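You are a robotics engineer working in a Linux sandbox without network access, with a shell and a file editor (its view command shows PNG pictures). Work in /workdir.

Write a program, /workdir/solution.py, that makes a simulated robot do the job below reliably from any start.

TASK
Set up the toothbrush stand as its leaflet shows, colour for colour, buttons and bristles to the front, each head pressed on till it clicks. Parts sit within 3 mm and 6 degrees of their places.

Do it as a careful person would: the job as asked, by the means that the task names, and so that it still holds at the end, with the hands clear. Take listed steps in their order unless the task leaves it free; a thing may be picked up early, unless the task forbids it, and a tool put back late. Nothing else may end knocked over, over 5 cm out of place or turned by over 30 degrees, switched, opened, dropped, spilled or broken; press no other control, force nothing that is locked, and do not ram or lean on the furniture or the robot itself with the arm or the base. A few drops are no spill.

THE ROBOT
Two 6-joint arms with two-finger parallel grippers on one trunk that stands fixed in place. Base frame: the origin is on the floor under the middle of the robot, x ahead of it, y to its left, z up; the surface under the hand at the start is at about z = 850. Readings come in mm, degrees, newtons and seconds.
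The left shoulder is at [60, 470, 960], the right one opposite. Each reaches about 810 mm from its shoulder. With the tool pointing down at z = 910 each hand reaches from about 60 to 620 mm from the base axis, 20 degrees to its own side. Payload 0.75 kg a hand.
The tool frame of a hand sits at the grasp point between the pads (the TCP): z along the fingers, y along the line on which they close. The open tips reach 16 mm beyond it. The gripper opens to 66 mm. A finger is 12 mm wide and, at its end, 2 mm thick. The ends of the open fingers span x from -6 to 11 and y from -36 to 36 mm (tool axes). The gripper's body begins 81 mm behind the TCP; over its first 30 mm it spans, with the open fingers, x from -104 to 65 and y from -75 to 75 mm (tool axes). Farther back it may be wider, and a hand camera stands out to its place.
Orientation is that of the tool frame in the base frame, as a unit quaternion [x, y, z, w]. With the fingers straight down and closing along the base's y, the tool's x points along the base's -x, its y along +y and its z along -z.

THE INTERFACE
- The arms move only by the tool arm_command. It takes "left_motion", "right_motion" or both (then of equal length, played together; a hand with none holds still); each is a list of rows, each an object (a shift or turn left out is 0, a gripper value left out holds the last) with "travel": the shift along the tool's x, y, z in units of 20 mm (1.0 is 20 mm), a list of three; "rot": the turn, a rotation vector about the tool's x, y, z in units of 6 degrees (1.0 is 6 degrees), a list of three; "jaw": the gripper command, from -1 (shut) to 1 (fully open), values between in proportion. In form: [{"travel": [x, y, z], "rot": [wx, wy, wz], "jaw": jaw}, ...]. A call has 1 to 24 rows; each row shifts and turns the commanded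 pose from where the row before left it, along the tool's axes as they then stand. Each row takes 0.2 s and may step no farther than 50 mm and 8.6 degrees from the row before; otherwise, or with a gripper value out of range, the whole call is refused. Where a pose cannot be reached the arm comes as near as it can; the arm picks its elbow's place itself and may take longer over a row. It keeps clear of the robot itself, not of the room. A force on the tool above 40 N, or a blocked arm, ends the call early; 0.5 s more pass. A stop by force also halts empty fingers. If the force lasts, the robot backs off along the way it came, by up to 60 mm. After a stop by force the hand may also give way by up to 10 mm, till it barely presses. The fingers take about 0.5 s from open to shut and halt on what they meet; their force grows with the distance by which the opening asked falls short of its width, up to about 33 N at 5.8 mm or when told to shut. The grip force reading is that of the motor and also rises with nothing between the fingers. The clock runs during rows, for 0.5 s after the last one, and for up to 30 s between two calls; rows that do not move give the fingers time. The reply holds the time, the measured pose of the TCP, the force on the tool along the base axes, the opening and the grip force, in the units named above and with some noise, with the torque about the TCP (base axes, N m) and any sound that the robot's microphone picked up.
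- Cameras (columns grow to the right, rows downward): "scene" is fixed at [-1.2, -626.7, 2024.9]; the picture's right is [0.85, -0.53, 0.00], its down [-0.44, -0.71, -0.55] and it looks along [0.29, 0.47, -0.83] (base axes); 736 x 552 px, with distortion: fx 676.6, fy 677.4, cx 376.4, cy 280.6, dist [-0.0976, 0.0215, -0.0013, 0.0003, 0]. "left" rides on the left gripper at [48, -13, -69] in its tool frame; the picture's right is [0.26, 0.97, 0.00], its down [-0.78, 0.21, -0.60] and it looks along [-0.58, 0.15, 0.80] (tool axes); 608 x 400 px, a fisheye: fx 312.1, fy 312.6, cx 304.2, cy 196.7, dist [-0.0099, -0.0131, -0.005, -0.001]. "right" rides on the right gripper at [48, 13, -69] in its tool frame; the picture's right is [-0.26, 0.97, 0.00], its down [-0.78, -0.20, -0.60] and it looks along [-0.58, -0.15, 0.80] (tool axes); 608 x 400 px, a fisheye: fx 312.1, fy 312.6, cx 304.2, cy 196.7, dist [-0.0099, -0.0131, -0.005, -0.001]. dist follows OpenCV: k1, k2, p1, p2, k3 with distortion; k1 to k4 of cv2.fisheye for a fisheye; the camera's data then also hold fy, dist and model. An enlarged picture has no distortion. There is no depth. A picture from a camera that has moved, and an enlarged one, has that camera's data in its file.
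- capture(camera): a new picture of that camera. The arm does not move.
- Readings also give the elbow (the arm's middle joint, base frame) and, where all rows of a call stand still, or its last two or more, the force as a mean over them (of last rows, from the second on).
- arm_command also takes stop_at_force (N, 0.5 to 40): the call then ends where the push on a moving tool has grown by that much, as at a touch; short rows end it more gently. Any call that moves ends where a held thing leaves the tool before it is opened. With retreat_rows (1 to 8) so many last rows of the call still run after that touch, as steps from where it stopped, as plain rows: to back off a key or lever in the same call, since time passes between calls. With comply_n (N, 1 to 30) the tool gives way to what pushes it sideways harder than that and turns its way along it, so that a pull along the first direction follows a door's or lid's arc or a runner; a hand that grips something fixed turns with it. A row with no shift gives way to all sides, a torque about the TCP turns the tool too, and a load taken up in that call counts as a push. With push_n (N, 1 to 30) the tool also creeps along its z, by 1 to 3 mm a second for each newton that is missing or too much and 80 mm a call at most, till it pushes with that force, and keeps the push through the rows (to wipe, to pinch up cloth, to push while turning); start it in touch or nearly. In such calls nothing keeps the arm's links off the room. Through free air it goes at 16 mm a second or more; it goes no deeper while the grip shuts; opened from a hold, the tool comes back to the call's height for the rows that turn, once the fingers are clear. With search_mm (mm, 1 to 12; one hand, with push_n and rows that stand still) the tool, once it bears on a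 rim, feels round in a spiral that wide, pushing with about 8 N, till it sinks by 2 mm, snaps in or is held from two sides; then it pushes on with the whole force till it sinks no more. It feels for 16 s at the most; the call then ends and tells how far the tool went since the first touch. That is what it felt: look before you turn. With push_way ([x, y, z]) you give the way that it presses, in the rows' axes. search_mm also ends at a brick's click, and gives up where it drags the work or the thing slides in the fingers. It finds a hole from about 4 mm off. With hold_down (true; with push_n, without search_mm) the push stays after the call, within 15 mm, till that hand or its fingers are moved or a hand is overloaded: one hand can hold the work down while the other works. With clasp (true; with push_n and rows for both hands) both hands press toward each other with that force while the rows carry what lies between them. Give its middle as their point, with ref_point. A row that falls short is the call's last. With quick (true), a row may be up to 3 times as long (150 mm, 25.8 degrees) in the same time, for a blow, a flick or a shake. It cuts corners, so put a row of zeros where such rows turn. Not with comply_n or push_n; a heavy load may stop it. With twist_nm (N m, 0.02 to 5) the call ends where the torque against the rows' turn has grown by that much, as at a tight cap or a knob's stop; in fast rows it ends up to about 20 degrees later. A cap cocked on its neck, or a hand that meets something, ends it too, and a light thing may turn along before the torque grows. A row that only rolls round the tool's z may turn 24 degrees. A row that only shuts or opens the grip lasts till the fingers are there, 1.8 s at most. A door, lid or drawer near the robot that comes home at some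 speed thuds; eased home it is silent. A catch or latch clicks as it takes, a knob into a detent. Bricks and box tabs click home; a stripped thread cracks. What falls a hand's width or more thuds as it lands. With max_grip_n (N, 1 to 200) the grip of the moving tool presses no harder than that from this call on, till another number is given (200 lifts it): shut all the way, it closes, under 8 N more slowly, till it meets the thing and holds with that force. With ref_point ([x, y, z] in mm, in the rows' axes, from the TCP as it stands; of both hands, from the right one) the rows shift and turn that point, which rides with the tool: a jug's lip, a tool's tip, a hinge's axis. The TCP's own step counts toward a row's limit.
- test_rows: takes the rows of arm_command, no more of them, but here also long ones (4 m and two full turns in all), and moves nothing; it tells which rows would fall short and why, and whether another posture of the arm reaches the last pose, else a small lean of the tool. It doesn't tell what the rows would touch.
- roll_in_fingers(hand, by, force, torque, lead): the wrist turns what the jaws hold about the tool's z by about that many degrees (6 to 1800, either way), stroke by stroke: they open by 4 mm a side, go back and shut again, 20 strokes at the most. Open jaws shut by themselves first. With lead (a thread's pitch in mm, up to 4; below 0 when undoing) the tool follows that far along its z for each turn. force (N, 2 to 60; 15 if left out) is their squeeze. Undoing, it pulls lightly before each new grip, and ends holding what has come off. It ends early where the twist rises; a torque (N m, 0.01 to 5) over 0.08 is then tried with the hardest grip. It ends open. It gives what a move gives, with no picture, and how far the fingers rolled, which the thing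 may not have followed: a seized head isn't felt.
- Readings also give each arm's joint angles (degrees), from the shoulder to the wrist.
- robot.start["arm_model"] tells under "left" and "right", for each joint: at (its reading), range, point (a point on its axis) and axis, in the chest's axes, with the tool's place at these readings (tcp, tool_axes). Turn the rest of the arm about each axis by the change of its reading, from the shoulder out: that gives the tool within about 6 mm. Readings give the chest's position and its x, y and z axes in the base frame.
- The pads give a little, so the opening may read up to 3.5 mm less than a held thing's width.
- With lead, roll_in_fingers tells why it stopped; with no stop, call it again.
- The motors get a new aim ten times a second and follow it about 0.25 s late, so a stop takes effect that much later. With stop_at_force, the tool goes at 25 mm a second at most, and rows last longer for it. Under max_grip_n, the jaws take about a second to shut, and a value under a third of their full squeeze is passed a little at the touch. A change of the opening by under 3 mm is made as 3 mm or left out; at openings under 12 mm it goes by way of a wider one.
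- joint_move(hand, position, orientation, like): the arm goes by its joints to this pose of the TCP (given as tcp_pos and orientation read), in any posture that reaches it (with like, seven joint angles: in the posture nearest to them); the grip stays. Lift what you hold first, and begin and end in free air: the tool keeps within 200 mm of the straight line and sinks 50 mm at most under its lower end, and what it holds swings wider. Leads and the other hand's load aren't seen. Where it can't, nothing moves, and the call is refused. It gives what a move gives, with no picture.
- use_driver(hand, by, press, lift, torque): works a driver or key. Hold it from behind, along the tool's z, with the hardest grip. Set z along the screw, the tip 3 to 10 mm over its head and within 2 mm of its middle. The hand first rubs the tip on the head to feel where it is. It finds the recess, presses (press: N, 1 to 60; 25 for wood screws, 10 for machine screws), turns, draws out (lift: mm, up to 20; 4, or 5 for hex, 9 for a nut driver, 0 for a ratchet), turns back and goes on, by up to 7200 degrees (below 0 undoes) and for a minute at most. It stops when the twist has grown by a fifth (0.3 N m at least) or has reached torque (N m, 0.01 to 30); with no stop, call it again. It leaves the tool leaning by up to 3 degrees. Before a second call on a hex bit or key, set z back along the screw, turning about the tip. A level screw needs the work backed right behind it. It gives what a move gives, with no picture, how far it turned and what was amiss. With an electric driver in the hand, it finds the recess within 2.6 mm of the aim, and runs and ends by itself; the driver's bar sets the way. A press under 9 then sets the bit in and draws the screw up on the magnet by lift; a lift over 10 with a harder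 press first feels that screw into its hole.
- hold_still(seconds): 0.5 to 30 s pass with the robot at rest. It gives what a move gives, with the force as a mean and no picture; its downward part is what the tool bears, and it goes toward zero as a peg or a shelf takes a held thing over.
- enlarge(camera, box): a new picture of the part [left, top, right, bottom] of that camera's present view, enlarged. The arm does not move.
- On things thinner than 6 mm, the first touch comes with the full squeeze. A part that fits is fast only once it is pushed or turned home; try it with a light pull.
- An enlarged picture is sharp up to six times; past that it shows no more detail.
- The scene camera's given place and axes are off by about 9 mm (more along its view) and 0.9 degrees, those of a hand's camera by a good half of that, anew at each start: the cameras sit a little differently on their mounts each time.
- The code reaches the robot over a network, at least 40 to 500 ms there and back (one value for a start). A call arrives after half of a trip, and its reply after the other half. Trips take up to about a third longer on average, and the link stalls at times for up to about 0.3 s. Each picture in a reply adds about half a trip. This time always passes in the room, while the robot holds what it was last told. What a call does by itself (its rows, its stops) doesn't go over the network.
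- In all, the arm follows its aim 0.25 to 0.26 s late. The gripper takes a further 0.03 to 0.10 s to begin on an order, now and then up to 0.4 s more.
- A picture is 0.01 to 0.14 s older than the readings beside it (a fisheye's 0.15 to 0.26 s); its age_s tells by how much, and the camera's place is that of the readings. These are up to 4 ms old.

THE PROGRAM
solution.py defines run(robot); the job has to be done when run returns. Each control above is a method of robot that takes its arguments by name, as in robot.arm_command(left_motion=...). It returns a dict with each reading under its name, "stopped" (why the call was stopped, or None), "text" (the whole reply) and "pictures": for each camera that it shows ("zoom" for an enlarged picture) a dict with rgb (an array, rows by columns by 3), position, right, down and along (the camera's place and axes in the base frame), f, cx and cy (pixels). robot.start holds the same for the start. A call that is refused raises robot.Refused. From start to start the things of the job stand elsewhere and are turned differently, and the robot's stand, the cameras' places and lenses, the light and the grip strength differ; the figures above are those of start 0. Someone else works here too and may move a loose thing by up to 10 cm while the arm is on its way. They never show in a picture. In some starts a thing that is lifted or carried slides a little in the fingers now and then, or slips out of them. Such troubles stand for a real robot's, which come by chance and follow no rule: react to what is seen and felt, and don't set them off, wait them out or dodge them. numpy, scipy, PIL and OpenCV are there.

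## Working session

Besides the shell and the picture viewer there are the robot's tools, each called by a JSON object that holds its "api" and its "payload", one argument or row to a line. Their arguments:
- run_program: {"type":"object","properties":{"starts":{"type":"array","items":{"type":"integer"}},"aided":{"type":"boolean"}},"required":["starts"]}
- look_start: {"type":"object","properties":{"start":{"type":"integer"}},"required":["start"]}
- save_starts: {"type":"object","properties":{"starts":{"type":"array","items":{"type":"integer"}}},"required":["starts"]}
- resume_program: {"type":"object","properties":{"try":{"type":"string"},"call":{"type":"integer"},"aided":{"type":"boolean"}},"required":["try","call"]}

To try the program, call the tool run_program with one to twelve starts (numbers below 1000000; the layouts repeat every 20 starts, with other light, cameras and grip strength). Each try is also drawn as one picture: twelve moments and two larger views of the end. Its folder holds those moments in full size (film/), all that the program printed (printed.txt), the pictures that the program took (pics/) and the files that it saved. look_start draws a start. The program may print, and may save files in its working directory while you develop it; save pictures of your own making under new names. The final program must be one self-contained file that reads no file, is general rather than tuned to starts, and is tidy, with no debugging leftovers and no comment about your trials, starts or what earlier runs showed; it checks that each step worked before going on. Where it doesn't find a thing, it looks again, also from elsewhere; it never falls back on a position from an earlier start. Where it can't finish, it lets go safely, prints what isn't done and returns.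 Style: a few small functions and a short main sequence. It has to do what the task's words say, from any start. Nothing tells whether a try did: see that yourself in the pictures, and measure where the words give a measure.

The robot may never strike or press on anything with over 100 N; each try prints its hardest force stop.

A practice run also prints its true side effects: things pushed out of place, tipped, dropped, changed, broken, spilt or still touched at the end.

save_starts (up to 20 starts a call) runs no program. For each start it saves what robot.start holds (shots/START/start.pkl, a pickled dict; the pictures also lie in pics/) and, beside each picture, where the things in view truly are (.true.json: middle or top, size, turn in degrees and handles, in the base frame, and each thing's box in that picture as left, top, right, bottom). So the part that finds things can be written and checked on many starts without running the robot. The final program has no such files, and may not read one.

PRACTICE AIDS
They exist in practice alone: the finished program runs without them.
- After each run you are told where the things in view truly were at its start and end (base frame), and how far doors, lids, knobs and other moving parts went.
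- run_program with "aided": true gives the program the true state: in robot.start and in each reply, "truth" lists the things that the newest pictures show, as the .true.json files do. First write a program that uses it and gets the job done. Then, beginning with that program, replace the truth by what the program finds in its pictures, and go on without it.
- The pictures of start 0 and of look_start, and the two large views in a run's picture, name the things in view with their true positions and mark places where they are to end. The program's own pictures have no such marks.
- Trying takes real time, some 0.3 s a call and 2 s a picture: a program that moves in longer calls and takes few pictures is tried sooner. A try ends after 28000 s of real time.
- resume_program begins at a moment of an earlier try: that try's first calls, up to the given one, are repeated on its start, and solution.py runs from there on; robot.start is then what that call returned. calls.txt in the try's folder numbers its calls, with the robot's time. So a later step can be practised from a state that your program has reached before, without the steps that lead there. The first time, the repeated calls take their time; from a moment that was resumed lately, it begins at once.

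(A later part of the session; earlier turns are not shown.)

View /workdir/runs/055_start213/film.png

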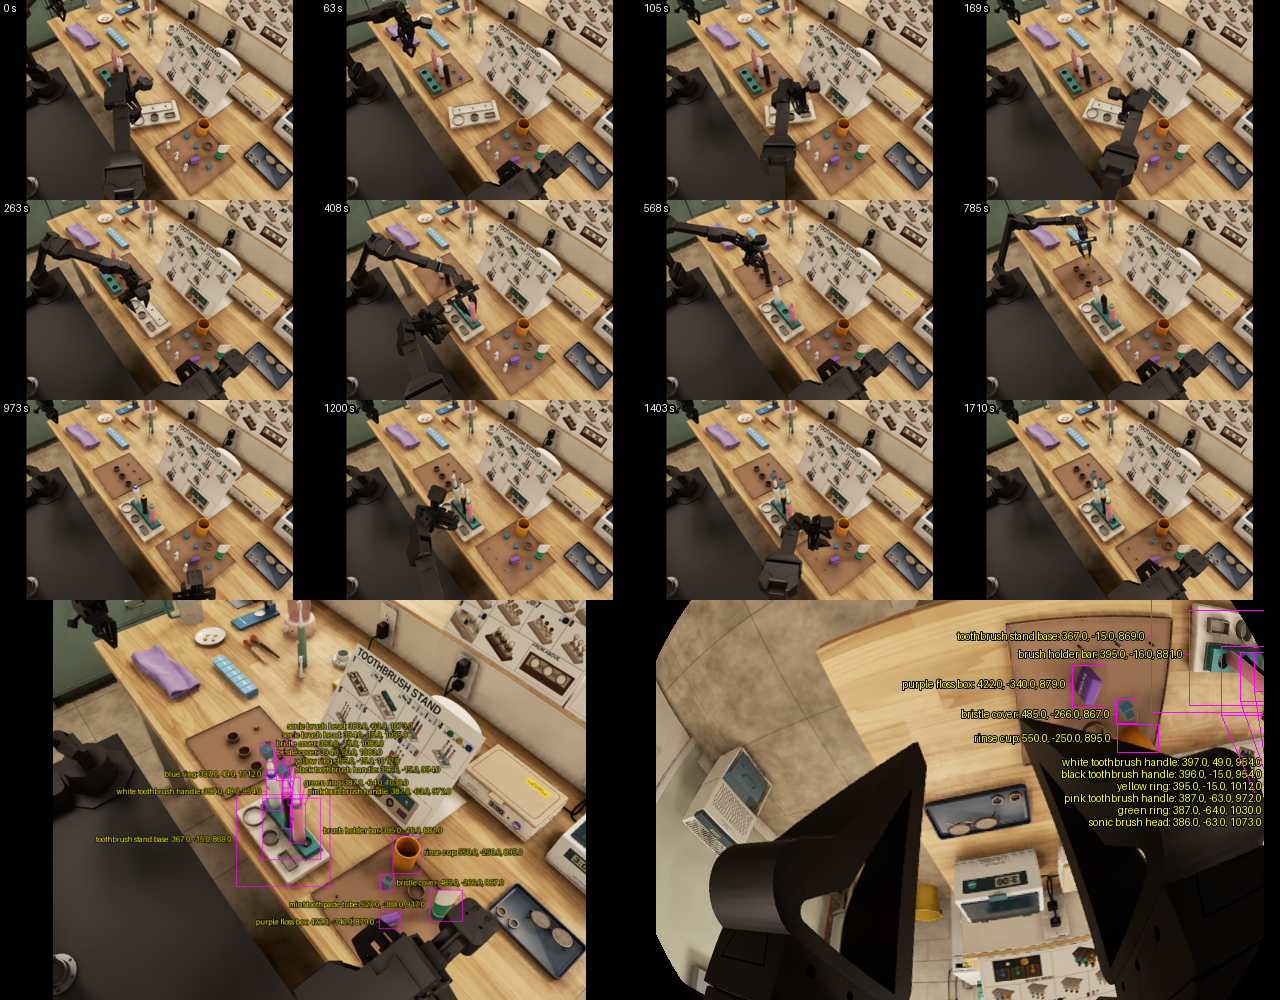

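```bash
cd /workdir; ls runs/055_start213 | head; cat runs/055_start213/printed.txt | tail -30; wc -l runs/055_start213/calls.txt; ls runs/055_start213/pics | wc -l; cat src/k_main.py
```

```text
calls.txt
film
film.png
pics
printed.txt
solution.py
Once more: the cover isn't in its place.
Held up: the cover is out of reach.
Held up: the cover is out of reach.
Held up: the cover is out of reach.
Not in place: cup, tube, floss, cover
1280 runs/055_start213/calls.txt
640
from j_pick import *  # DEV

# ---------------------------------------------------------------- the job

BRUSHES = ("pink", "green", 65), ("white", "blue", -65), ("black", "yellow", 0)  # handle, ring and place along the bar
POCKETS = ("cup", CUP_AT), ("tube", TUBE_AT), ("floss", FLOSS_AT)


def easiest(world, things, host, seat):
    return min((Job(world, arm, thing, host, seat) for arm in (world.left, world.right) for thing in things), key=lambda job: job.cost)


def free_spots(world, thing, lying):
    """The roomiest places on the trays for a thing to be stood up or, turned about, laid down."""
    others, kind = world.obstacles([world.left, world.right, thing]), thing.kind
    room = np.min([shape.distance(apply(inv(T), world.spots + 12 * UP)) for shape, T in others], 0)
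    spots = [world.spots[i] for i in np.argsort(-room)[:8] if room[i] > (thing.shape.radius if lying else thing.shape.high[0]) + 12]
    rests = [pose(rz(turn)) for turn in (np.arange(4) * kind.period / 4 if kind.period else [0])]
    if lying:
        rests = [kind.resting(rz(turn * DEG) @ thing.pose[:3, :3]) for turn in range(0, 360, 45)]
    return [shift(*spot) @ rest for spot in spots for rest in rests]


def relay(world, things, host, seat, limit):
    """The job that sets one of the things, or a neighbour in their way, down so that the seat is then reached for less than the limit."""
    def cost_with(mover, there):
        was, mover.local, mover.turn_known = (mover.local, mover.turn_known), there, True
        cost = easiest(world, [mover] if mover in things else things, host, seat).cost
        mover.local, mover.turn_known = was
        return cost

    loose = [t for t in world.things[1:] if t.known and not t.placed and t not in things]
    neighbours = [t for t in loose if any(norm((t.middle - thing.middle)[:2]) < 130 for thing in things)]
    best = None
    for mover, lying in [(t, False) for t in things + neighbours] + [(t, True) for t in things if lies(t.pose)]:
        if mover in things or cost_with(mover, shift(z=-1000)) < limit:
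            for there in free_spots(world, mover, lying):
                second = cost_with(mover, there) + lying
                job = easiest(world, [mover], None, there) if second < limit else None
                if job and job.cost < limit:
                    best, limit = job, max(job.cost, second)
                if limit < 2.7:
                    return best
    return best


def put(world, word, host, seat):
    """Bring a part of a sort to a seat; if no one grip suits both ends, it or a neighbour is first set down elsewhere."""
    for thing in world.named(word):
        if thing.placed and thing.parent is host and norm(thing.local[:3, 3] - seat[:3, 3]) < 9:
            return thing
    things = [thing for thing in world.named(word) if not thing.placed]
    for _ in range(7):
        for thing in things:
            locate(world, thing)
        job = direct = easiest(world, things, host, seat)
        if direct.cost > 5.5:
            job = relay(world, things, host, seat, direct.cost - 2) or direct
        if job.thing not in things:
            locate(world, job.thing)
            job = easiest(world, [job.thing], None, job.seat)
        if job.cost >= HOPELESS:
            raise Stuck(f"the {job.thing.name} is out of reach")
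        if job.do() and job is direct:
            return job.thing
        if job.thing in things:
            things = [job.thing]
    raise Stuck(f"the {word} can't be put in its place")


def yaw_on(thing, host):
    return heading((inv(host.pose) @ thing.pose)[:, 0])


def look_from_front(world, height):
    """A view of the stand from each hand."""
    point = apply(world.base.pose, (*ROW, height))
    for arm in (world.left, world.right):
        world.visit(arm, world.viewpoints(arm, point, 250, -30 * arm.side * DEG, 50 * DEG, world.things))
    return [world.look(arm) for arm in (world.left, world.right)]


def true_up(world, handle):
    """Turn a handle in the bar, if need be, so that it faces the front with any head that it bears."""
    if any(cover.placed for cover in world.named("cover")):
        return
    heads = [head for head in world.named("head") if head.parent is handle]
    look_from_front(world, 150)
    handle.loosen(0.2, (0.3, 0.3, 3))
    for arm in (world.left, world.right):
        world.look(arm, apply(handle.pose, 98 * UP), 30).find_turn(handle)
    for arm, head in itertools.product((world.left, world.right), heads):
        head.loosen(0.1, (0.1, 0.1, 1.5))
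        world.look(arm, apply(head.pose, 55 * UP), 32).see_tufts(head)
    yaws = np.array([yaw_on(thing, world.base) for thing in (handle, *heads)])
    note("yaws", handle.name, yaws / DEG)  # DEV
    if np.abs(yaws).max() > 3.8 * DEG and abs(yaws.mean()) > 2 * DEG:
        job = easiest(world, [handle], handle.parent, handle.local @ pose(rz(-yaws.mean())))
        if job.cost < HOPELESS:
            try:
                job.grasp()
                job.insert(is_in=True)
            except Stuck:
                job.arm.jaws(job.width + MARGIN)


def look_around(world):
    on_the_left = [thing for thing in world.things if thing.name.endswith(("bar", "handle", "ring"))]
    for arm, things in ((world.right, [t for t in world.things if t not in on_the_left]), (world.left, on_the_left)):
        world.park(world.other(arm))
        calibrate(world, arm)
        survey(world, arm, things)
    for arm in (world.left, world.right):
        survey(world, arm, world.things)
    note("unknown", [t.name for t in world.things if not t.known])  # DEV
    furnish(world)
    note("mark", world, "surveyed")  # DEV


def face_base(world):
    """Bring the base within reach, front first. It is turned farther back, as its feet would catch at the table's edge."""
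    if min(norm((world.named("bar")[0].middle - spot)[:2]) for spot in (world.pivot, world.site)) < 170:
        put(world, "bar", None, world.bar_spot)
    turn_base(world, world.pivot)
    slide_base(world, world.site)
    turn_base(world, world.site)
    note("mark", world, "faced")  # DEV


def set_up(world):
    base = world.base
    bar = put(world, "bar", base, shift(*ROW, DECK))
    bar.local = bar.local @ pose(rz(np.pi * (bar.local[0, 0] < 0)))
    handles = [put(world, f"{colour} handle", bar, shift(x)) for colour, _, x in BRUSHES]
    for k in (0, 2, 1):
        put(world, f"{BRUSHES[k][1]} ring", handles[k], shift(z=136))
    for handle in handles:
        if any(t.placed for t in world.named("head")):  # DEV
            break  # DEV
        true_up(world, handle)
    heads = [put(world, "head", handles[k], pose(rz(-0.7 * yaw_on(handles[k], base)), 145 * UP)) for k in (1, 2, 0)]
    for handle in handles:
        true_up(world, handle)
    note("mark", world, "trued")  # DEV
    for head in heads:
        put(world, "cover", head, shift(0, -3.9, 54.3) @ pose(rz(-yaw_on(head, base) / 2)))
    for word, at in POCKETS:
        put(world, word, base, shift(*at, DECK))


def inspect(world):
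    """Look whether all is still in its place; the covers answer for the heads under them."""
    views = look_from_front(world, 110)
    for thing in world.things[1:]:
        answers = [view.seen[thing] for view in views]
        thing.placed = thing.shape is HEAD or any(answers) or False not in answers


def let_go(world, arm):
    """Set down what a hand still holds, and take the hand away."""
    if arm.held:
        arm.slide((TABLE - 10 - arm.held.pose[2, 3]) * UP, stop_at_force=10)
        arm.jaws(66)
        arm.held.attach(None)
        arm.held.astray, arm.held = True, None
        arm.follow(arm.line(arm.tool.pose @ shift(z=-50)))
    world.park(arm)


def try_job(world):
    """Do what is left of the job; true if nothing held it up."""
    try:
        if not world.fixtures:
            look_around(world)
        if not world.named("bar")[0].placed:
            face_base(world)
        set_up(world)
        inspect(world)
        return True
    except (Stuck, world.robot.Refused) as trouble:
        note("FAIL", __import__("traceback").format_exc())  # DEV
        print(f"Held up: {trouble}.")
        return False


def run(robot):
    world = World(robot)
    world = note("world", world) or world  # DEV
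    for _ in range(3):
        finished = try_job(world)
        for arm in (world.left, world.right):
            with contextlib.suppress(Stuck, robot.Refused):
                let_go(world, arm)
        if finished:
            break
    undone = [thing.name for thing in world.things[1:] if not thing.placed]
    print("Not in place: " + ", ".join(undone) if undone else "The stand is set up.")
```

```bash
cd /workdir; sed -n 900,1280p runs/055_start213/calls.txt | cut -c1-200 | grep -v -E "capture|enlarge" | head -230
```

```text
900 1162.4 s arm_command
901 1163.4 s arm_command
902 1164.6 s arm_command
903 1164.6 s test_rows
904 1167.2 s arm_command
908 1168.8 s test_rows
909 1174.2 s arm_command
910 1174.3 s test_rows
911 1176.2 s arm_command
912 1176.4 s test_rows
913 1180.2 s arm_command
920 1182.6 s test_rows
921 1185.6 s arm_command
922 1187.2 s arm_command
929 1190.9 s arm_command
930 1192.5 s arm_command
937 1194.8 s test_rows
938 1200.2 s arm_command
939 1200.2 s test_rows
940 1201.0 s arm_command
941 1201.1 s test_rows
942 1205.9 s arm_command
944 1206.3 s test_rows
945 1211.7 s arm_command
946 1211.8 s test_rows
947 1212.6 s arm_command
950 1213.4 s test_rows
951 1216.8 s arm_command
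953 1217.3 s test_rows
954 1220.5 s arm_command
957 1221.3 s test_rows
958 1224.0 s arm_command
960 1224.4 s test_rows
961 1227.4 s arm_command
964 1229.6 s arm_command
965 1229.7 s test_rows
966 1232.7 s arm_command
968 1234.5 s arm_command
970 1236.3 s arm_command
971 1237.3 s arm_command
972 1239.3 s arm_command
973 1241.3 s arm_command
975 1246.2 s test_rows
976 1251.6 s arm_command
977 1251.7 s test_rows
978 1257.1 s arm_command
979 1257.2 s test_rows
980 1259.5 s arm_command
981 1259.7 s test_rows
982 1265.1 s arm_command
983 1265.1 s test_rows
984 1266.3 s arm_command
987 1266.9 s test_rows
988 1270.9 s arm_command
989 1272.3 s arm_command
990 1273.7 s arm_command
991 1275.1 s arm_command
994 1276.7 s arm_command
995 1277.8 s arm_command
996 1279.0 s arm_command
997 1280.2 s arm_command
998 1281.4 s arm_command
999 1282.4 s arm_command
1000 1283.6 s arm_command
1001 1284.8 s arm_command
1002 1286.1 s arm_command
1003 1287.3 s arm_command
1006 1288.8 s arm_command
1007 1289.8 s arm_command
1008 1290.8 s arm_command
1009 1292.0 s arm_command
1010 1292.1 s test_rows
1011 1294.7 s arm_command
1015 1295.6 s test_rows
1016 1301.0 s arm_command
1017 1301.1 s test_rows
1018 1302.3 s arm_command
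1019 1302.5 s test_rows
1020 1307.8 s arm_command
1021 1307.9 s test_rows
1022 1308.7 s arm_command
1024 1309.0 s test_rows
1025 1312.6 s arm_command
1027 1314.2 s arm_command
1028 1314.4 s test_rows
1029 1319.8 s arm_command
1030 1319.9 s test_rows
1031 1324.1 s arm_command
1033 1325.9 s arm_command
1035 1327.8 s arm_command
1036 1328.8 s arm_command
1037 1330.7 s arm_command
1038 1332.7 s arm_command
1040 1335.1 s test_rows
1041 1340.5 s arm_command
1042 1340.6 s test_rows
1043 1342.2 s arm_command
1044 1342.3 s test_rows
1045 1347.7 s arm_command
1046 1347.8 s test_rows
1047 1348.8 s arm_command
1050 1350.9 s arm_command
1051 1352.3 s arm_command
1052 1353.7 s arm_command
1053 1355.1 s arm_command
1056 1356.8 s arm_command
1057 1358.0 s arm_command
1058 1359.2 s arm_command
1059 1360.2 s arm_command
1060 1361.2 s arm_command
1061 1362.2 s arm_command
1062 1363.2 s arm_command
1063 1364.2 s arm_command
1064 1365.3 s arm_command
1065 1366.5 s arm_command
1066 1367.7 s arm_command
1067 1368.9 s arm_command
1068 1370.1 s arm_command
1069 1371.3 s arm_command
1072 1373.1 s arm_command
1073 1374.1 s arm_command
1074 1375.1 s arm_command
1075 1376.1 s arm_command
1076 1377.3 s arm_command
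1077 1377.4 s test_rows
1078 1380.0 s arm_command
1082 1381.0 s test_rows
1083 1386.4 s arm_command
1084 1386.5 s test_rows
1085 1387.5 s arm_command
1086 1388.3 s test_rows
1087 1393.7 s arm_command
1088 1393.8 s test_rows
1089 1396.2 s arm_command
1091 1397.5 s arm_command
1092 1397.6 s test_rows
1093 1403.1 s arm_command
1094 1403.2 s test_rows
1095 1404.0 s arm_command
1097 1405.8 s arm_command
1099 1407.6 s arm_command
1100 1409.8 s arm_command
1101 1411.8 s arm_command
1103 1412.5 s test_rows
1104 1417.9 s arm_command
1105 1418.0 s test_rows
1106 1423.4 s arm_command
1107 1423.5 s test_rows
1108 1424.3 s arm_command
1109 1424.4 s test_rows
1110 1429.8 s arm_command
1111 1429.9 s test_rows
1112 1431.3 s arm_command
1115 1432.0 s test_rows
1116 1435.5 s arm_command
1117 1436.9 s arm_command
1118 1438.3 s arm_command
1119 1439.7 s arm_command
1120 1441.1 s arm_command
1121 1442.6 s arm_command
1124 1444.5 s arm_command
1125 1445.6 s arm_command
1126 1446.8 s arm_command
1127 1447.9 s arm_command
1128 1449.1 s arm_command
1129 1450.3 s arm_command
1130 1451.5 s arm_command
1131 1452.7 s arm_command
1132 1453.9 s arm_command
1133 1455.0 s arm_command
1134 1456.2 s arm_command
1135 1457.4 s arm_command
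1136 1458.6 s arm_command
1137 1459.8 s arm_command
1138 1461.0 s arm_command
1141 1463.4 s arm_command
1142 1465.7 s arm_command
1145 1467.8 s arm_command
1146 1469.0 s arm_command
1147 1470.3 s arm_command
1150 1472.3 s arm_command
1151 1473.5 s arm_command
1152 1474.5 s arm_command
1153 1475.7 s arm_command
1154 1476.9 s arm_command
1155 1478.1 s arm_command
1156 1479.3 s arm_command
1157 1480.5 s arm_command
1158 1481.7 s arm_command
1161 1484.1 s arm_command
1162 1484.2 s test_rows
1163 1487.4 s arm_command
1166 1489.7 s arm_command
1167 1491.1 s arm_command
1168 1492.5 s arm_command
1169 1493.5 s arm_command
1170 1494.4 s arm_command
1171 1495.8 s arm_command
1174 1497.7 s arm_command
1175 1498.9 s arm_command
1176 1500.1 s arm_command
1177 1501.2 s arm_command
1178 1502.2 s arm_command
1179 1503.2 s arm_command
1180 1504.2 s arm_command
1181 1505.2 s arm_command
1182 1506.4 s arm_command
1183 1507.6 s arm_command
1184 1508.8 s arm_command
1185 1510.0 s arm_command
1186 1511.7 s arm_command
1187 1512.9 s arm_command
1188 1514.1 s arm_command
1189 1515.3 s arm_command
1192 1515.9 s test_rows
1193 1518.3 s arm_command
1194 1518.4 s test_rows
1195 1522.8 s arm_command
1198 1524.9 s arm_command
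1199 1526.3 s arm_command
1200 1527.7 s arm_command
1203 1529.7 s arm_command
1204 1530.8 s arm_command
1205 1532.0 s arm_command
1206 1533.2 s arm_command
1207 1534.4 s arm_command
1208 1535.6 s arm_command
1209 1536.8 s arm_command
1210 1538.0 s arm_command
1211 1539.2 s arm_command
```

```bash
cd /workdir; wc -l src/*.py; cat src/j_pick.py
```

```text
   102 src/a_geo.py
   123 src/b_solid.py
   109 src/c_parts.py
   271 src/d_see.py
   108 src/e_arm.py
   370 src/f_world.py
   153 src/g_plan.py
   119 src/h_survey.py
   110 src/i_base.py
   421 src/j_pick.py
   197 src/k_main.py
  2083 total
from i_base import *  # DEV

# ---------------------------------------------------------------- bringing a part to its place

class Way:
    """How a sort of part is handled.

    It is gripped at one of the heights and tilts, from one of the sides (azimuth: width), at a depth along the fingers.
    Its fit begins at the height entry over its seat, it is free of all at the height clear, and it is let go at drop.
    On the way in it may stray by play, it can be steered for the depth loose, and it is drawn to its host's back by nestle.
    Once in, it is urged on till it stays behind the aim by patience. Fingers nearer than least have lost it.
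    """

    def __init__(self, heights, tilts, sides, entry, clear=None, drop=0.0, depth=7.0, aside=((0, 0, 0),) * 2, squeeze=200,
                 play=8, loose=4, nestle=0.0, patience=13, least=14, turns=False):
        self.heights, self.tilts, self.depth, self.aside, self.squeeze = heights, tilts, depth, aside, squeeze
        self.sides = sides if isinstance(sides, dict) else dict.fromkeys(range(0, 360, 10), sides)
        self.entry, self.clear, self.drop = entry, clear or entry, drop
        self.play, self.loose, self.nestle, self.patience, self.least, self.turns = play, loose, nestle, patience, least, turns


WAYS = {"bar": Way([13], range(20, 56, 5), {0: 44, 90: 40, 180: 44, 270: 40}, 4.3, 8, depth=12, aside=((-42, 0, 0), (2.5, 32.5, 3.5))),
        "handle": Way([62, 80, 114], range(30, 71, 5), 27.8, 18, least=2, turns=True),
        "ring": Way([4.8], range(20, 56, 5), 22, 9, 29, drop=4, depth=11.5, squeeze=12, play=2, patience=7),
        "head": Way([16], range(35, 71, 5), {22.5 + 45 * k: 14.1 for k in range(8)}, 20, patience=10, least=3, turns=True),
        "cover": Way([17], range(10, 71, 5), dict.fromkeys(range(0, 360, 90), 20.6), 21.7, depth=9, squeeze=10, loose=22, nestle=2.2,
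                     patience=8),
        "cup": Way([40, 60], range(30, 71, 5), 53, 7.7, squeeze=10),
        "tube": Way([29], range(40, 71, 5), 30.8, 15.5, squeeze=12, least=3),
        "floss": Way([30, 38], range(20, 66, 5), {0: 18, 90: 41.8, 180: 18, 270: 41.8}, 11.4, squeeze=20, least=10)}
HOPELESS = 14  # the cost of a grip that won't do
VANTAGES = (0, 45), (0, 45), (20, 60), (-25, 35), (0, 60), (35, 40)  # turn and tilt of the watching hand, try by try


class Job:
    """A part, the arm that brings it and its seat: on a host or, with no host, a spot in the room."""

    def __init__(self, world, arm, thing, host, seat):
        self.world, self.arm, self.thing, self.host, self.seat = world, arm, thing, host, seat
        self.way, self.helper, self.origin = WAYS[thing.name.split()[-1]], world.other(arm), thing.pose
        self.cost = self.plan()

    @property
    def goal(self):
        return self.host.pose @ self.seat if self.host else self.seat

    @property
    def snaps(self):
        return self.thing.shape is HEAD and self.host is not None

    @property
    def unclicked(self):
        return self.snaps and not self.arm.clicked

    @property
    def pivoted(self):
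        return lean(self.grip @ self.thing.local) > 30 * DEG

    def loosen_host(self, amount):
        if self.host:
            self.host.loosen(amount, amount)

    def hand(self, height):
        """The tool's pose that holds the part at a height over its seat."""
        return self.goal @ shift(z=height) @ inv(self.thing.local)

    def plan(self):
        """Choose the grip, and the turn of the part in its seat, that suit both ends of the way best.

        A part that is astray may be taken with the very fingertips; if its turn isn't known, it has to be stood up first.
        One that is to be laid down may be taken square to its axis, and a cover also as if it stood.
        """
        world, arm, thing, way = self.world, self.arm, self.thing, self.way
        if self.host and not thing.turn_known:
            return HOPELESS
        ends = settled(thing.pose), self.goal @ shift(z=way.drop)
        hosts = [self.host, world.base] if self.host else []
        others = world.obstacles([world.left, world.right, thing, *hosts])
        flips = [np.eye(4)]
        if thing.shape is COVER and lies(ends[1]):
            flips.append(max(itertools.chain(*COVER_FLIPS), key=lambda flip: (ends[0] @ flip)[2, 2]))

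        def grip(flip, height, tilt, depth, side):
            hand = aimed(way.aside[side % 180 > 0] + height * UP, 0, tilt * DEG) @ shift(-2.3, 0, -depth)
            return flips[flip] @ pose(rz(side * DEG)) @ hand

        @functools.cache
        def posture(end, *hold):
            T = ends[end] @ grip(*hold)
            path = [arm.reach(P) for P in (T, T @ shift(z=-20), T @ shift(z=-45), shift(z=way.clear - way.drop + 10) @ T)]
            if any(q is None for q in path) or abs(T[2, 1]) > 0.4:
                return path, np.inf
            return path, 3 * max(map(strain, path)) ** 2 + end * (max(55 - path[3][2] / DEG, 0) / 12) ** 2 + 10 * abs(T[2, 1])

        @functools.cache
        def crowding(end, width, *hold):
            path, floor = posture(end, *hold)[0], min(TRAY, apply(ends[end], thing.shape.points)[:, 2].min())
            own = [(thing.shape, ends[end])] + [(host.shape, host.pose) for host in hosts]
            near, far = world.room(arm, path[:3], width, own, floor=floor).min(), world.room(arm, path, width, others, floor=0).min()
            return 3 * np.exp(-near / 2) + 5 * np.exp(-far / 5) + 8 * np.exp(-far / 1.5)

        choices, depths = [], [way.depth] + [way.depth + 3, 14.5] * thing.astray
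        tilts = [*way.tilts] + [90, 110] * int(lies(ends[1]))
        for flip, height, tilt, depth, side in itertools.product(range(len(flips)), way.heights, tilts, depths, way.sides):
            failures = sum(hand is arm and abs(wrap(side - s, 360)) < 15 for hand, s in thing.failed_grips)
            oddness = ((tilt - np.mean(way.tilts)) / 40) ** 2 + (depth - way.depth) / 3 + failures
            for turn in range(0, 360, 360 * flip or round(thing.kind.period / DEG) or 10):
                holds = (0, flip, height, tilt, depth, side), (1, flip, height, tilt, depth, (side + turn) % 360)
                choices.append((sum(posture(*h)[1] for h in holds) + oddness, holds, turn))
        best = HOPELESS, None, 0
        for cost, holds, turn in sorted(choices):
            if cost > best[0]:
                break
            width = min(way.sides[holds[0][-1]] + MARGIN, 66)
            best = min(best, (cost + sum(crowding(h[0], width, *h[1:]) for h in holds), holds, turn), key=lambda b: b[0])
        self.chosen = best  # DEV
        if best[1]:
            self.side = best[1][0][-1]
            self.grip, self.width = grip(*best[1][0][1:]), way.sides[self.side]
            self.seat = self.seat @ pose(rz(best[2] * DEG))
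        return best[0]

    def grasp(self):
        """Come up to the part along the fingers, looking on the way, and shut them on it."""
        world, arm, thing = self.world, self.arm, self.thing
        world.park(self.helper)
        arm.jaws(self.width + MARGIN)
        world.move(arm, settled(thing.pose) @ self.grip @ shift(z=-45))
        for back in (22, 0):
            if world.look(arm).seen[thing] is False and not thing.placed:
                raise Lost(f"the {thing.name} has moved")
            if arm.settle(settled(thing.pose) @ self.grip @ shift(z=-back), 1 + back / 10) > 7:
                raise Lost(f"the hand doesn't get to the {thing.name}")
        arm.jaws(0, max_grip_n=self.way.squeeze)
        note("grip", arm.width, self.width)  # DEV
        if not -6 < arm.width - self.width < 4.5:
            raise Lost(f"the fingers missed the {thing.name}")
        thing.attach(arm.tool)
        arm.held, arm.clicked, thing.placed, self.opening = thing, False, False, arm.width
        thing.loosen(1, 1.5)

    def square(self):
        """The floss box lies flat on the pads, which tells its turn better than its rounded outline does."""
        if self.arm.held and self.thing.shape is FLOSS:
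            self.thing.pin_turn(inv(self.grip))

    def feel_held(self):
        """True if the fingers have closed further on the part."""
        if self.arm.width < self.way.least:
            raise Lost(f"the {self.thing.name} has slipped out")
        return self.arm.width < self.opening - 2.5

    def follow_held(self):
        """See how the part sits in the fingers."""
        if self.feel_held():
            self.world.view(self.arm).find_held(self.thing)
            self.opening = self.arm.width
        self.thing.slip(0.15)
        self.world.look(self.arm)
        self.square()
        if self.pivoted:
            raise Stuck(f"the {self.thing.name} has turned in the fingers")

    def off(self):
        """Where the part's foot is, from its seat."""
        return self.thing.pose[:3, 3] - self.goal[:3, 3]

    def twist(self):
        return wrap(heading((inv(self.goal) @ self.thing.pose)[:, 0]), self.thing.kind.period or 1e-9)

    def funnel(self, height):
        """Where the foot should be at a height: on a slope that leads into the fit."""
        way = self.way
        aside = self.arm.slope(self.hand(way.entry))[:2] * max(height - way.entry - 1, 0)
        aside *= min(1, way.play / (norm(aside) + 1e-9))
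        if self.host:
            aside += self.host.pose[:2, 1] * np.interp(way.entry - height, (4, 14), (0, way.nestle))
        return np.r_[aside, height]

    def over(self, height):
        return shift(*self.funnel(height)) @ self.hand(0)

    def watch(self, point):
        """Enlarged views of a point from both hands: those of them that show the part."""
        self.arm.tool.forget(0.7, doubt(0.8, 0.3))
        self.thing.loosen(0.3, (0.8, 0.8, 0.6))
        self.loosen_host(0.2)
        views = [self.world.look(arm, point, 25 + self.thing.shape.high[0]) for arm in (self.arm, self.helper)]
        self.square()
        note("rel", offset(self.goal, self.thing.pose) / doubt(1, 1))  # DEV
        return [view for view in views if view.seen[self.thing]]

    def watch_mouth(self):
        return self.watch(apply(self.goal, (self.way.entry + 4) * UP))

    def watch_face(self):
        """The same views of the part's upper end, which tell its turn."""
        thing = self.thing
        thing.loosen(0, (0, 0, 2.5 * self.way.turns))
        views = self.watch(apply(thing.pose, 0.72 * thing.shape.high[2] * UP))
        if self.way.turns and not any([view.see_tufts(thing) for view in views]) and self.arm.held:
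            for view in views:
                view.find_turn(thing)
        return views

    def bring(self):
        """Take the part over its seat; if it slips on the way, see how it hangs then and go on."""
        self.follow_held()
        note("held", offset(inv(self.grip), self.thing.local) / doubt(1, 1))  # DEV
        try:
            self.world.move(self.arm, self.over(self.way.clear + 24))
        except Stuck:
            if not self.feel_held():
                raise
        if self.feel_held():
            self.bring()

    def post_helper(self, turn, tilt):
        """Have the other hand watch the seat from the side."""
        azimuth = heading(self.arm.tool.pose[:, 2]) + (self.arm.side * 90 + turn) * DEG
        mouth = apply(self.goal, self.way.entry * UP)
        self.world.visit(self.helper, self.world.viewpoints(self.helper, mouth, 250, azimuth, tilt * DEG, [self.thing, self.host]))

    def nudge(self, d):
        """Shift the hand a little; false if something holds it back hard."""
        return self.arm.slide(d) and self.arm.pressing < 27

    def centre(self):
        """Shift the part across the arm, where the waist's friction holds it back, till it is in line with its seat."""
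        across = rz(self.arm.q[0])[:, 1]
        for _ in range(7):
            miss = (self.funnel(self.off()[2]) - self.off()) @ across
            if abs(miss) < 0.7 or not self.nudge(np.copysign(np.clip(abs(miss), 1, 2.5), miss) * across):
                return

    def lower(self, height, step, patience=np.inf):
        """Come down to a height in steps; false if the part stays behind by more than patience."""
        lag = 0
        trace = []  # DEV
        for _ in range(20):
            if self.feel_held() or self.off()[2] <= height or lag > patience:
                break
            if 0.8 < self.off()[2] - self.way.entry < 11 and lag < 2:
                self.centre()
            now = self.off()
            aside = (self.funnel(now[2] - step) - self.funnel(now[2]) + 0.6 * (self.funnel(now[2]) - now)) * (1, 1, 0)
            if not self.nudge(aside * (now[2] > self.way.entry - self.way.loose) - step * UP):
                note("HARD", self.arm.pressing)  # DEV
                break
            lag = max(lag + step + self.off()[2] - now[2], 0) * (now[2] < self.way.entry + 2.5)
            trace.append(np.r_[rz(-self.arm.q[0]) @ self.off() - self.way.entry * UP, round(self.arm.pressing)])  # DEV
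        note("lower", *trace)  # DEV
        return self.off()[2] <= height

    def enter(self):
        """Lower the part from over its seat; true if it goes in. A head is faced first, as it would turn its handle along."""
        world, arm, way = self.world, self.arm, self.way
        arm.tool.forget(0.7, doubt(0.8, 0.3))
        self.follow_held()
        if world.look(self.helper).seen[world.base] is False:
            see_base(world, self.helper)
            world.park(self.helper)
            world.move(arm, self.over(way.clear + 24))
            self.post_helper(*VANTAGES[0])
        if self.snaps:
            self.align()
        arm.follow(arm.line(self.over(way.clear + 16), 3))
        self.lower(way.entry + 9, 4)
        arm.hang_free()
        self.watch_mouth()
        if self.lower(way.entry - 3.3, 2.5, 8):
            self.lower(12 if self.snaps else way.drop + 2.5, 3.5, way.patience)
        note("down", offset(self.goal, self.thing.pose) / doubt(1, 1), arm.force)  # DEV
        return self.is_in()

    def is_in(self):
        if self.goal[2, 3] > TABLE + 100:
            self.loosen_host(0.6)
        highest = 16 if self.snaps else min(self.way.drop + 4.2, self.way.entry - 1.3)
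        return bool(self.watch_mouth()) and norm(self.off()[:2]) < 6 and self.off()[2] < highest

    def align(self):
        """Turn the part, at the height where it is, to face the front."""
        for _ in range(3):
            self.watch_face()
            if abs(self.twist()) < 1.3 * DEG:
                return
            self.arm.follow(self.arm.line(self.over(self.off()[2]), 3), free=False)

    def press(self):
        """Push straight down, harder and harder, till it clicks."""
        arm, q = self.arm, self.arm.q
        point, aim, trim, start = self.thing.pose[:3, 3], arm.aim, np.zeros(6), arm.tool.pose
        for force in (5, 10, 14, 18, 22, 26, 30):
            trim += 0.7 * (arm.joints(shift(z=arm.tool.pose[2, 3] - start[2, 3]) @ start) - arm.q)
            done = arm.clicked or arm.send(arm.rows(np.linspace(arm.aim, aim + arm.give(q, -force * UP, point) + trim, 4)[1:]) + [{}])
            note("press", force, offset(self.goal, self.thing.pose) / doubt(1, 1), arm.force, arm.width)  # DEV
            if arm.clicked or not done or self.off()[2] < -4:
                break
        arm.send(arm.rows(np.linspace(arm.aim, arm.q - arm.sag(arm.q) + arm.bias, 6)[1:]) + [{}])

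    def seat_it(self):
        """Face or press the part as its sort needs; true if it may be let go."""
        if not self.snaps:
            if self.way.turns:
                self.align()
            self.lower(self.way.drop + 0.3, 1.2, 2.5)
            return True
        self.watch_face()
        if abs(self.twist()) > 4.5 * DEG:
            return False
        self.lower(2.5, 3.5, 7)
        self.press()
        return self.arm.clicked or self.is_in()

    def release(self):
        arm, thing = self.arm, self.thing
        arm.follow([arm.q], free=False)
        arm.jaws(self.width + MARGIN)
        thing.reset(self.host, self.seat @ pose(rz(self.twist()), 4 * UP * self.unclicked), doubt(1.5, (2.5, 2.5, 3)))
        arm.held, thing.placed, thing.astray = None, self.host is not None, self.host is None
        arm.follow(arm.line(arm.tool.pose @ shift(z=-50)))
        self.loosen_host(0.4)

    def insert(self, is_in=False):
        for vantage in VANTAGES:
            self.post_helper(*vantage)
            if (is_in or self.enter()) and self.seat_it():
                return self.release()
            note("AGAIN")  # DEV
            self.arm.follow(self.arm.line(self.over(self.way.clear + 24)))
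            self.thing.slip(0.25)
            is_in = False
        raise Stuck(f"the {self.thing.name} doesn't go in")

    def set_down(self):
        """Lower the part till it bears on what is below, and let it go."""
        self.follow_held()
        self.arm.follow(self.arm.line(self.over(self.way.drop + 12), 3))
        self.lower(self.way.drop - 5, 1.5, 3)
        note("down", offset(self.goal, self.thing.pose) / doubt(1, 1), self.arm.force)  # DEV
        self.release()

    def put_back(self):
        """Take the part back to where it was; if it has turned in the fingers, it is put down as it hangs."""
        self.host, self.seat = None, settled(self.origin)
        if self.pivoted:
            hanging = self.seat @ self.grip @ self.thing.local
            floor, lowest = (apply(T, self.thing.shape.points)[:, 2].min() for T in (self.seat, hanging))
            self.seat, self.grip = shift(z=floor - lowest) @ hanging, inv(self.thing.local)
        self.world.park(self.helper)
        self.bring()
        self.set_down()

    def sits(self):
        """Look whether the part sits as it should."""
        seen = self.world.look(self.arm).seen[self.thing]
        seen = bool(self.watch_face()) or seen
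        note("END", self.thing.name, seen, self.arm.clicked, offset(self.goal, self.thing.pose) / doubt(1, 1))  # DEV
        note("truth", self)  # DEV
        if self.snaps and self.arm.clicked:
            return True
        if not seen:
            raise Lost(f"the {self.thing.name} isn't in its place")
        straight = abs(self.twist()) < 3.5 * DEG and lean(inv(self.goal) @ self.thing.pose) < 4 * DEG
        return not self.snaps and straight and norm(self.off()) < 2.4 and self.off()[2] < self.way.entry / 3

    def check(self):
        """Take the part again and set it right as long as it doesn't sit well; a head is then pressed by its neck."""
        if self.unclicked:
            self.grip, self.width = shift(z=11) @ self.grip, 13
        for _ in range(3 if self.snaps else 2):
            if self.sits():
                return
            self.grasp()
            self.post_helper(*VANTAGES[0])
            self.watch_mouth()
            self.arm.follow(self.arm.line(self.over(9 if self.snaps else self.off()[2]), 3), free=False)
            self.insert(is_in=True)
        if not self.sits() and self.snaps:
            raise Lost("the head hasn't clicked")

    def give_up(self):
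        """Open the hand and draw it back from a part that isn't where it should be."""
        arm, thing = self.arm, self.thing
        if arm.held:
            below = self.goal if norm(self.off()[:2]) < 10 else shift(*thing.pose[:2, 3], TRAY)
            thing.reset(None, below, doubt(2, 2))
            thing.turn_known = thing.turn_known and not self.way.turns
        elif thing.placed:
            thing.loosen(3, 15)
        thing.attach(None)
        thing.astray = thing.astray or thing.placed or arm.held is thing
        arm.held, thing.placed = None, False
        arm.jaws(self.width + MARGIN)
        arm.follow(arm.line(shift(z=15) @ arm.tool.pose @ shift(z=-40)))

    def do(self):
        """True if the part got to its seat; if not, the hand is empty again."""
        note("plan", self.thing.name, self.arm.hand, round(self.cost, 1), self.chosen[1:])  # DEV
        try:
            self.grasp()
            self.arm.follow(self.arm.line(shift(z=35) @ self.arm.tool.pose))
            note("lifted", self)  # DEV
            self.bring()
            if self.host:
                self.insert()
                self.check()
            else:
                self.set_down()
            note("mark", self.world, self.thing.name)  # DEV
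            return True
        except Stuck as trouble:
            print(f"Once more: {trouble}.")
            note("LOST", trouble)  # DEV
            self.thing.failed_grips.append((self.arm, self.side))
            if self.arm.held and not isinstance(trouble, Lost):
                self.put_back()
            elif isinstance(trouble, Lost) or self.thing.placed and self.unclicked:
                self.give_up()
            return self.thing.placed
```

```bash
cd /workdir; ls runs/055_start213/film; ls runs/055_start213/pics | tail -120 | grep png | tr '\n' ' '; sed -n 1211,1280p runs/055_start213/calls.txt | tr '\n' ';'
```

```text
00_0s.png
01_63s.png
02_105s.png
03_169s.png
04_263s.png
05_408s.png
06_568s.png
07_785s.png
08_973s.png
09_1200s.png
10_1403s.png
11_1710s.png
829_zoom.png 830_zoom.png 831_zoom.png 832_zoom.png 845_right.png 846_zoom.png 847_zoom.png 852_right.png 854_right.png 858_right.png 860_right.png 864_right.png 869_right.png 870_left.png 871_zoom.png 872_zoom.png 878_zoom.png 879_zoom.png 894_zoom.png 895_zoom.png 896_zoom.png 897_zoom.png 908_right.png 909_zoom.png 910_zoom.png 915_right.png 919_right.png 921_right.png 925_right.png 931_right.png 932_left.png 933_zoom.png 934_zoom.png 939_zoom.png 940_zoom.png 946_zoom.png 947_zoom.png 948_zoom.png 949_zoom.png 962_right.png 963_zoom.png 964_zoom.png 971_left.png 972_right.png 973_zoom.png 974_zoom.png 975_zoom.png 976_zoom.png 980_left.png 981_right.png 982_zoom.png 983_zoom.png 984_zoom.png 985_zoom.png 988_left.png 989_right.png 990_zoom.png 991_zoom.png 992_zoom.png 993_zoom.png 1211 1539.2 s arm_command;1212 1539.3 s enlarge;1213 1539.7 s enlarge;1214 1540.9 s arm_command;1215 1542.1 s arm_command;1216 1542.2 s test_rows;1217 1544.8 s arm_command;1218 1544.8 s capture;1219 1545.3 s enlarge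;1220 1545.7 s enlarge;1221 1547.0 s arm_command;1222 1547.0 s test_rows;1223 1549.6 s arm_command;1224 1549.8 s test_rows;1225 1555.0 s arm_command;1226 1555.5 s capture;1227 1556.4 s test_rows;1228 1561.7 s arm_command;1229 1561.8 s test_rows;1230 1562.8 s arm_command;1231 1562.9 s capture;1232 1563.7 s test_rows;1233 1569.1 s arm_command;1234 1569.2 s test_rows;1235 1570.0 s arm_command;1236 1570.0 s capture;1237 1570.4 s test_rows;1238 1575.9 s arm_command;1239 1576.0 s test_rows;1240 1579.2 s arm_command;1241 1579.2 s capture;1242 1579.4 s enlarge;1243 1579.9 s test_rows;1244 1583.7 s arm_command;1245 1583.7 s capture;1246 1584.0 s enlarge;1247 1609.5 s test_rows;1248 1614.9 s arm_command;1249 1615.0 s test_rows;1250 1617.6 s arm_command;1251 1617.7 s test_rows;1252 1622.7 s arm_command;1253 1622.8 s capture;1254 1623.0 s test_rows;1255 1626.2 s arm_command;1256 1626.3 s capture;1257 1626.5 s enlarge;1258 1627.0 s test_rows;1259 1630.8 s arm_command;1260 1630.8 s capture;1261 1631.1 s enlarge;1262 1656.7 s test_rows;1263 1662.1 s arm_command;1264 1662.2 s test_rows;1265 1664.8 s arm_command;1266 1665.0 s test_rows;1267 1669.9 s arm_command;1268 1670.0 s capture;1269 1670.2 s test_rows;1270 1673.4 s arm_command;1271 1673.5 s capture;1272 1673.7 s enlarge;1273 1674.1 s test_rows;1274 1677.9 s arm_command;1275 1678.0 s capture;1276 1678.2 s enlarge;1277 1702.4 s test_rows;1278 1707.8 s arm_command;1279 1707.9 s test_rows;1280 1710.5 s arm_command;
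```

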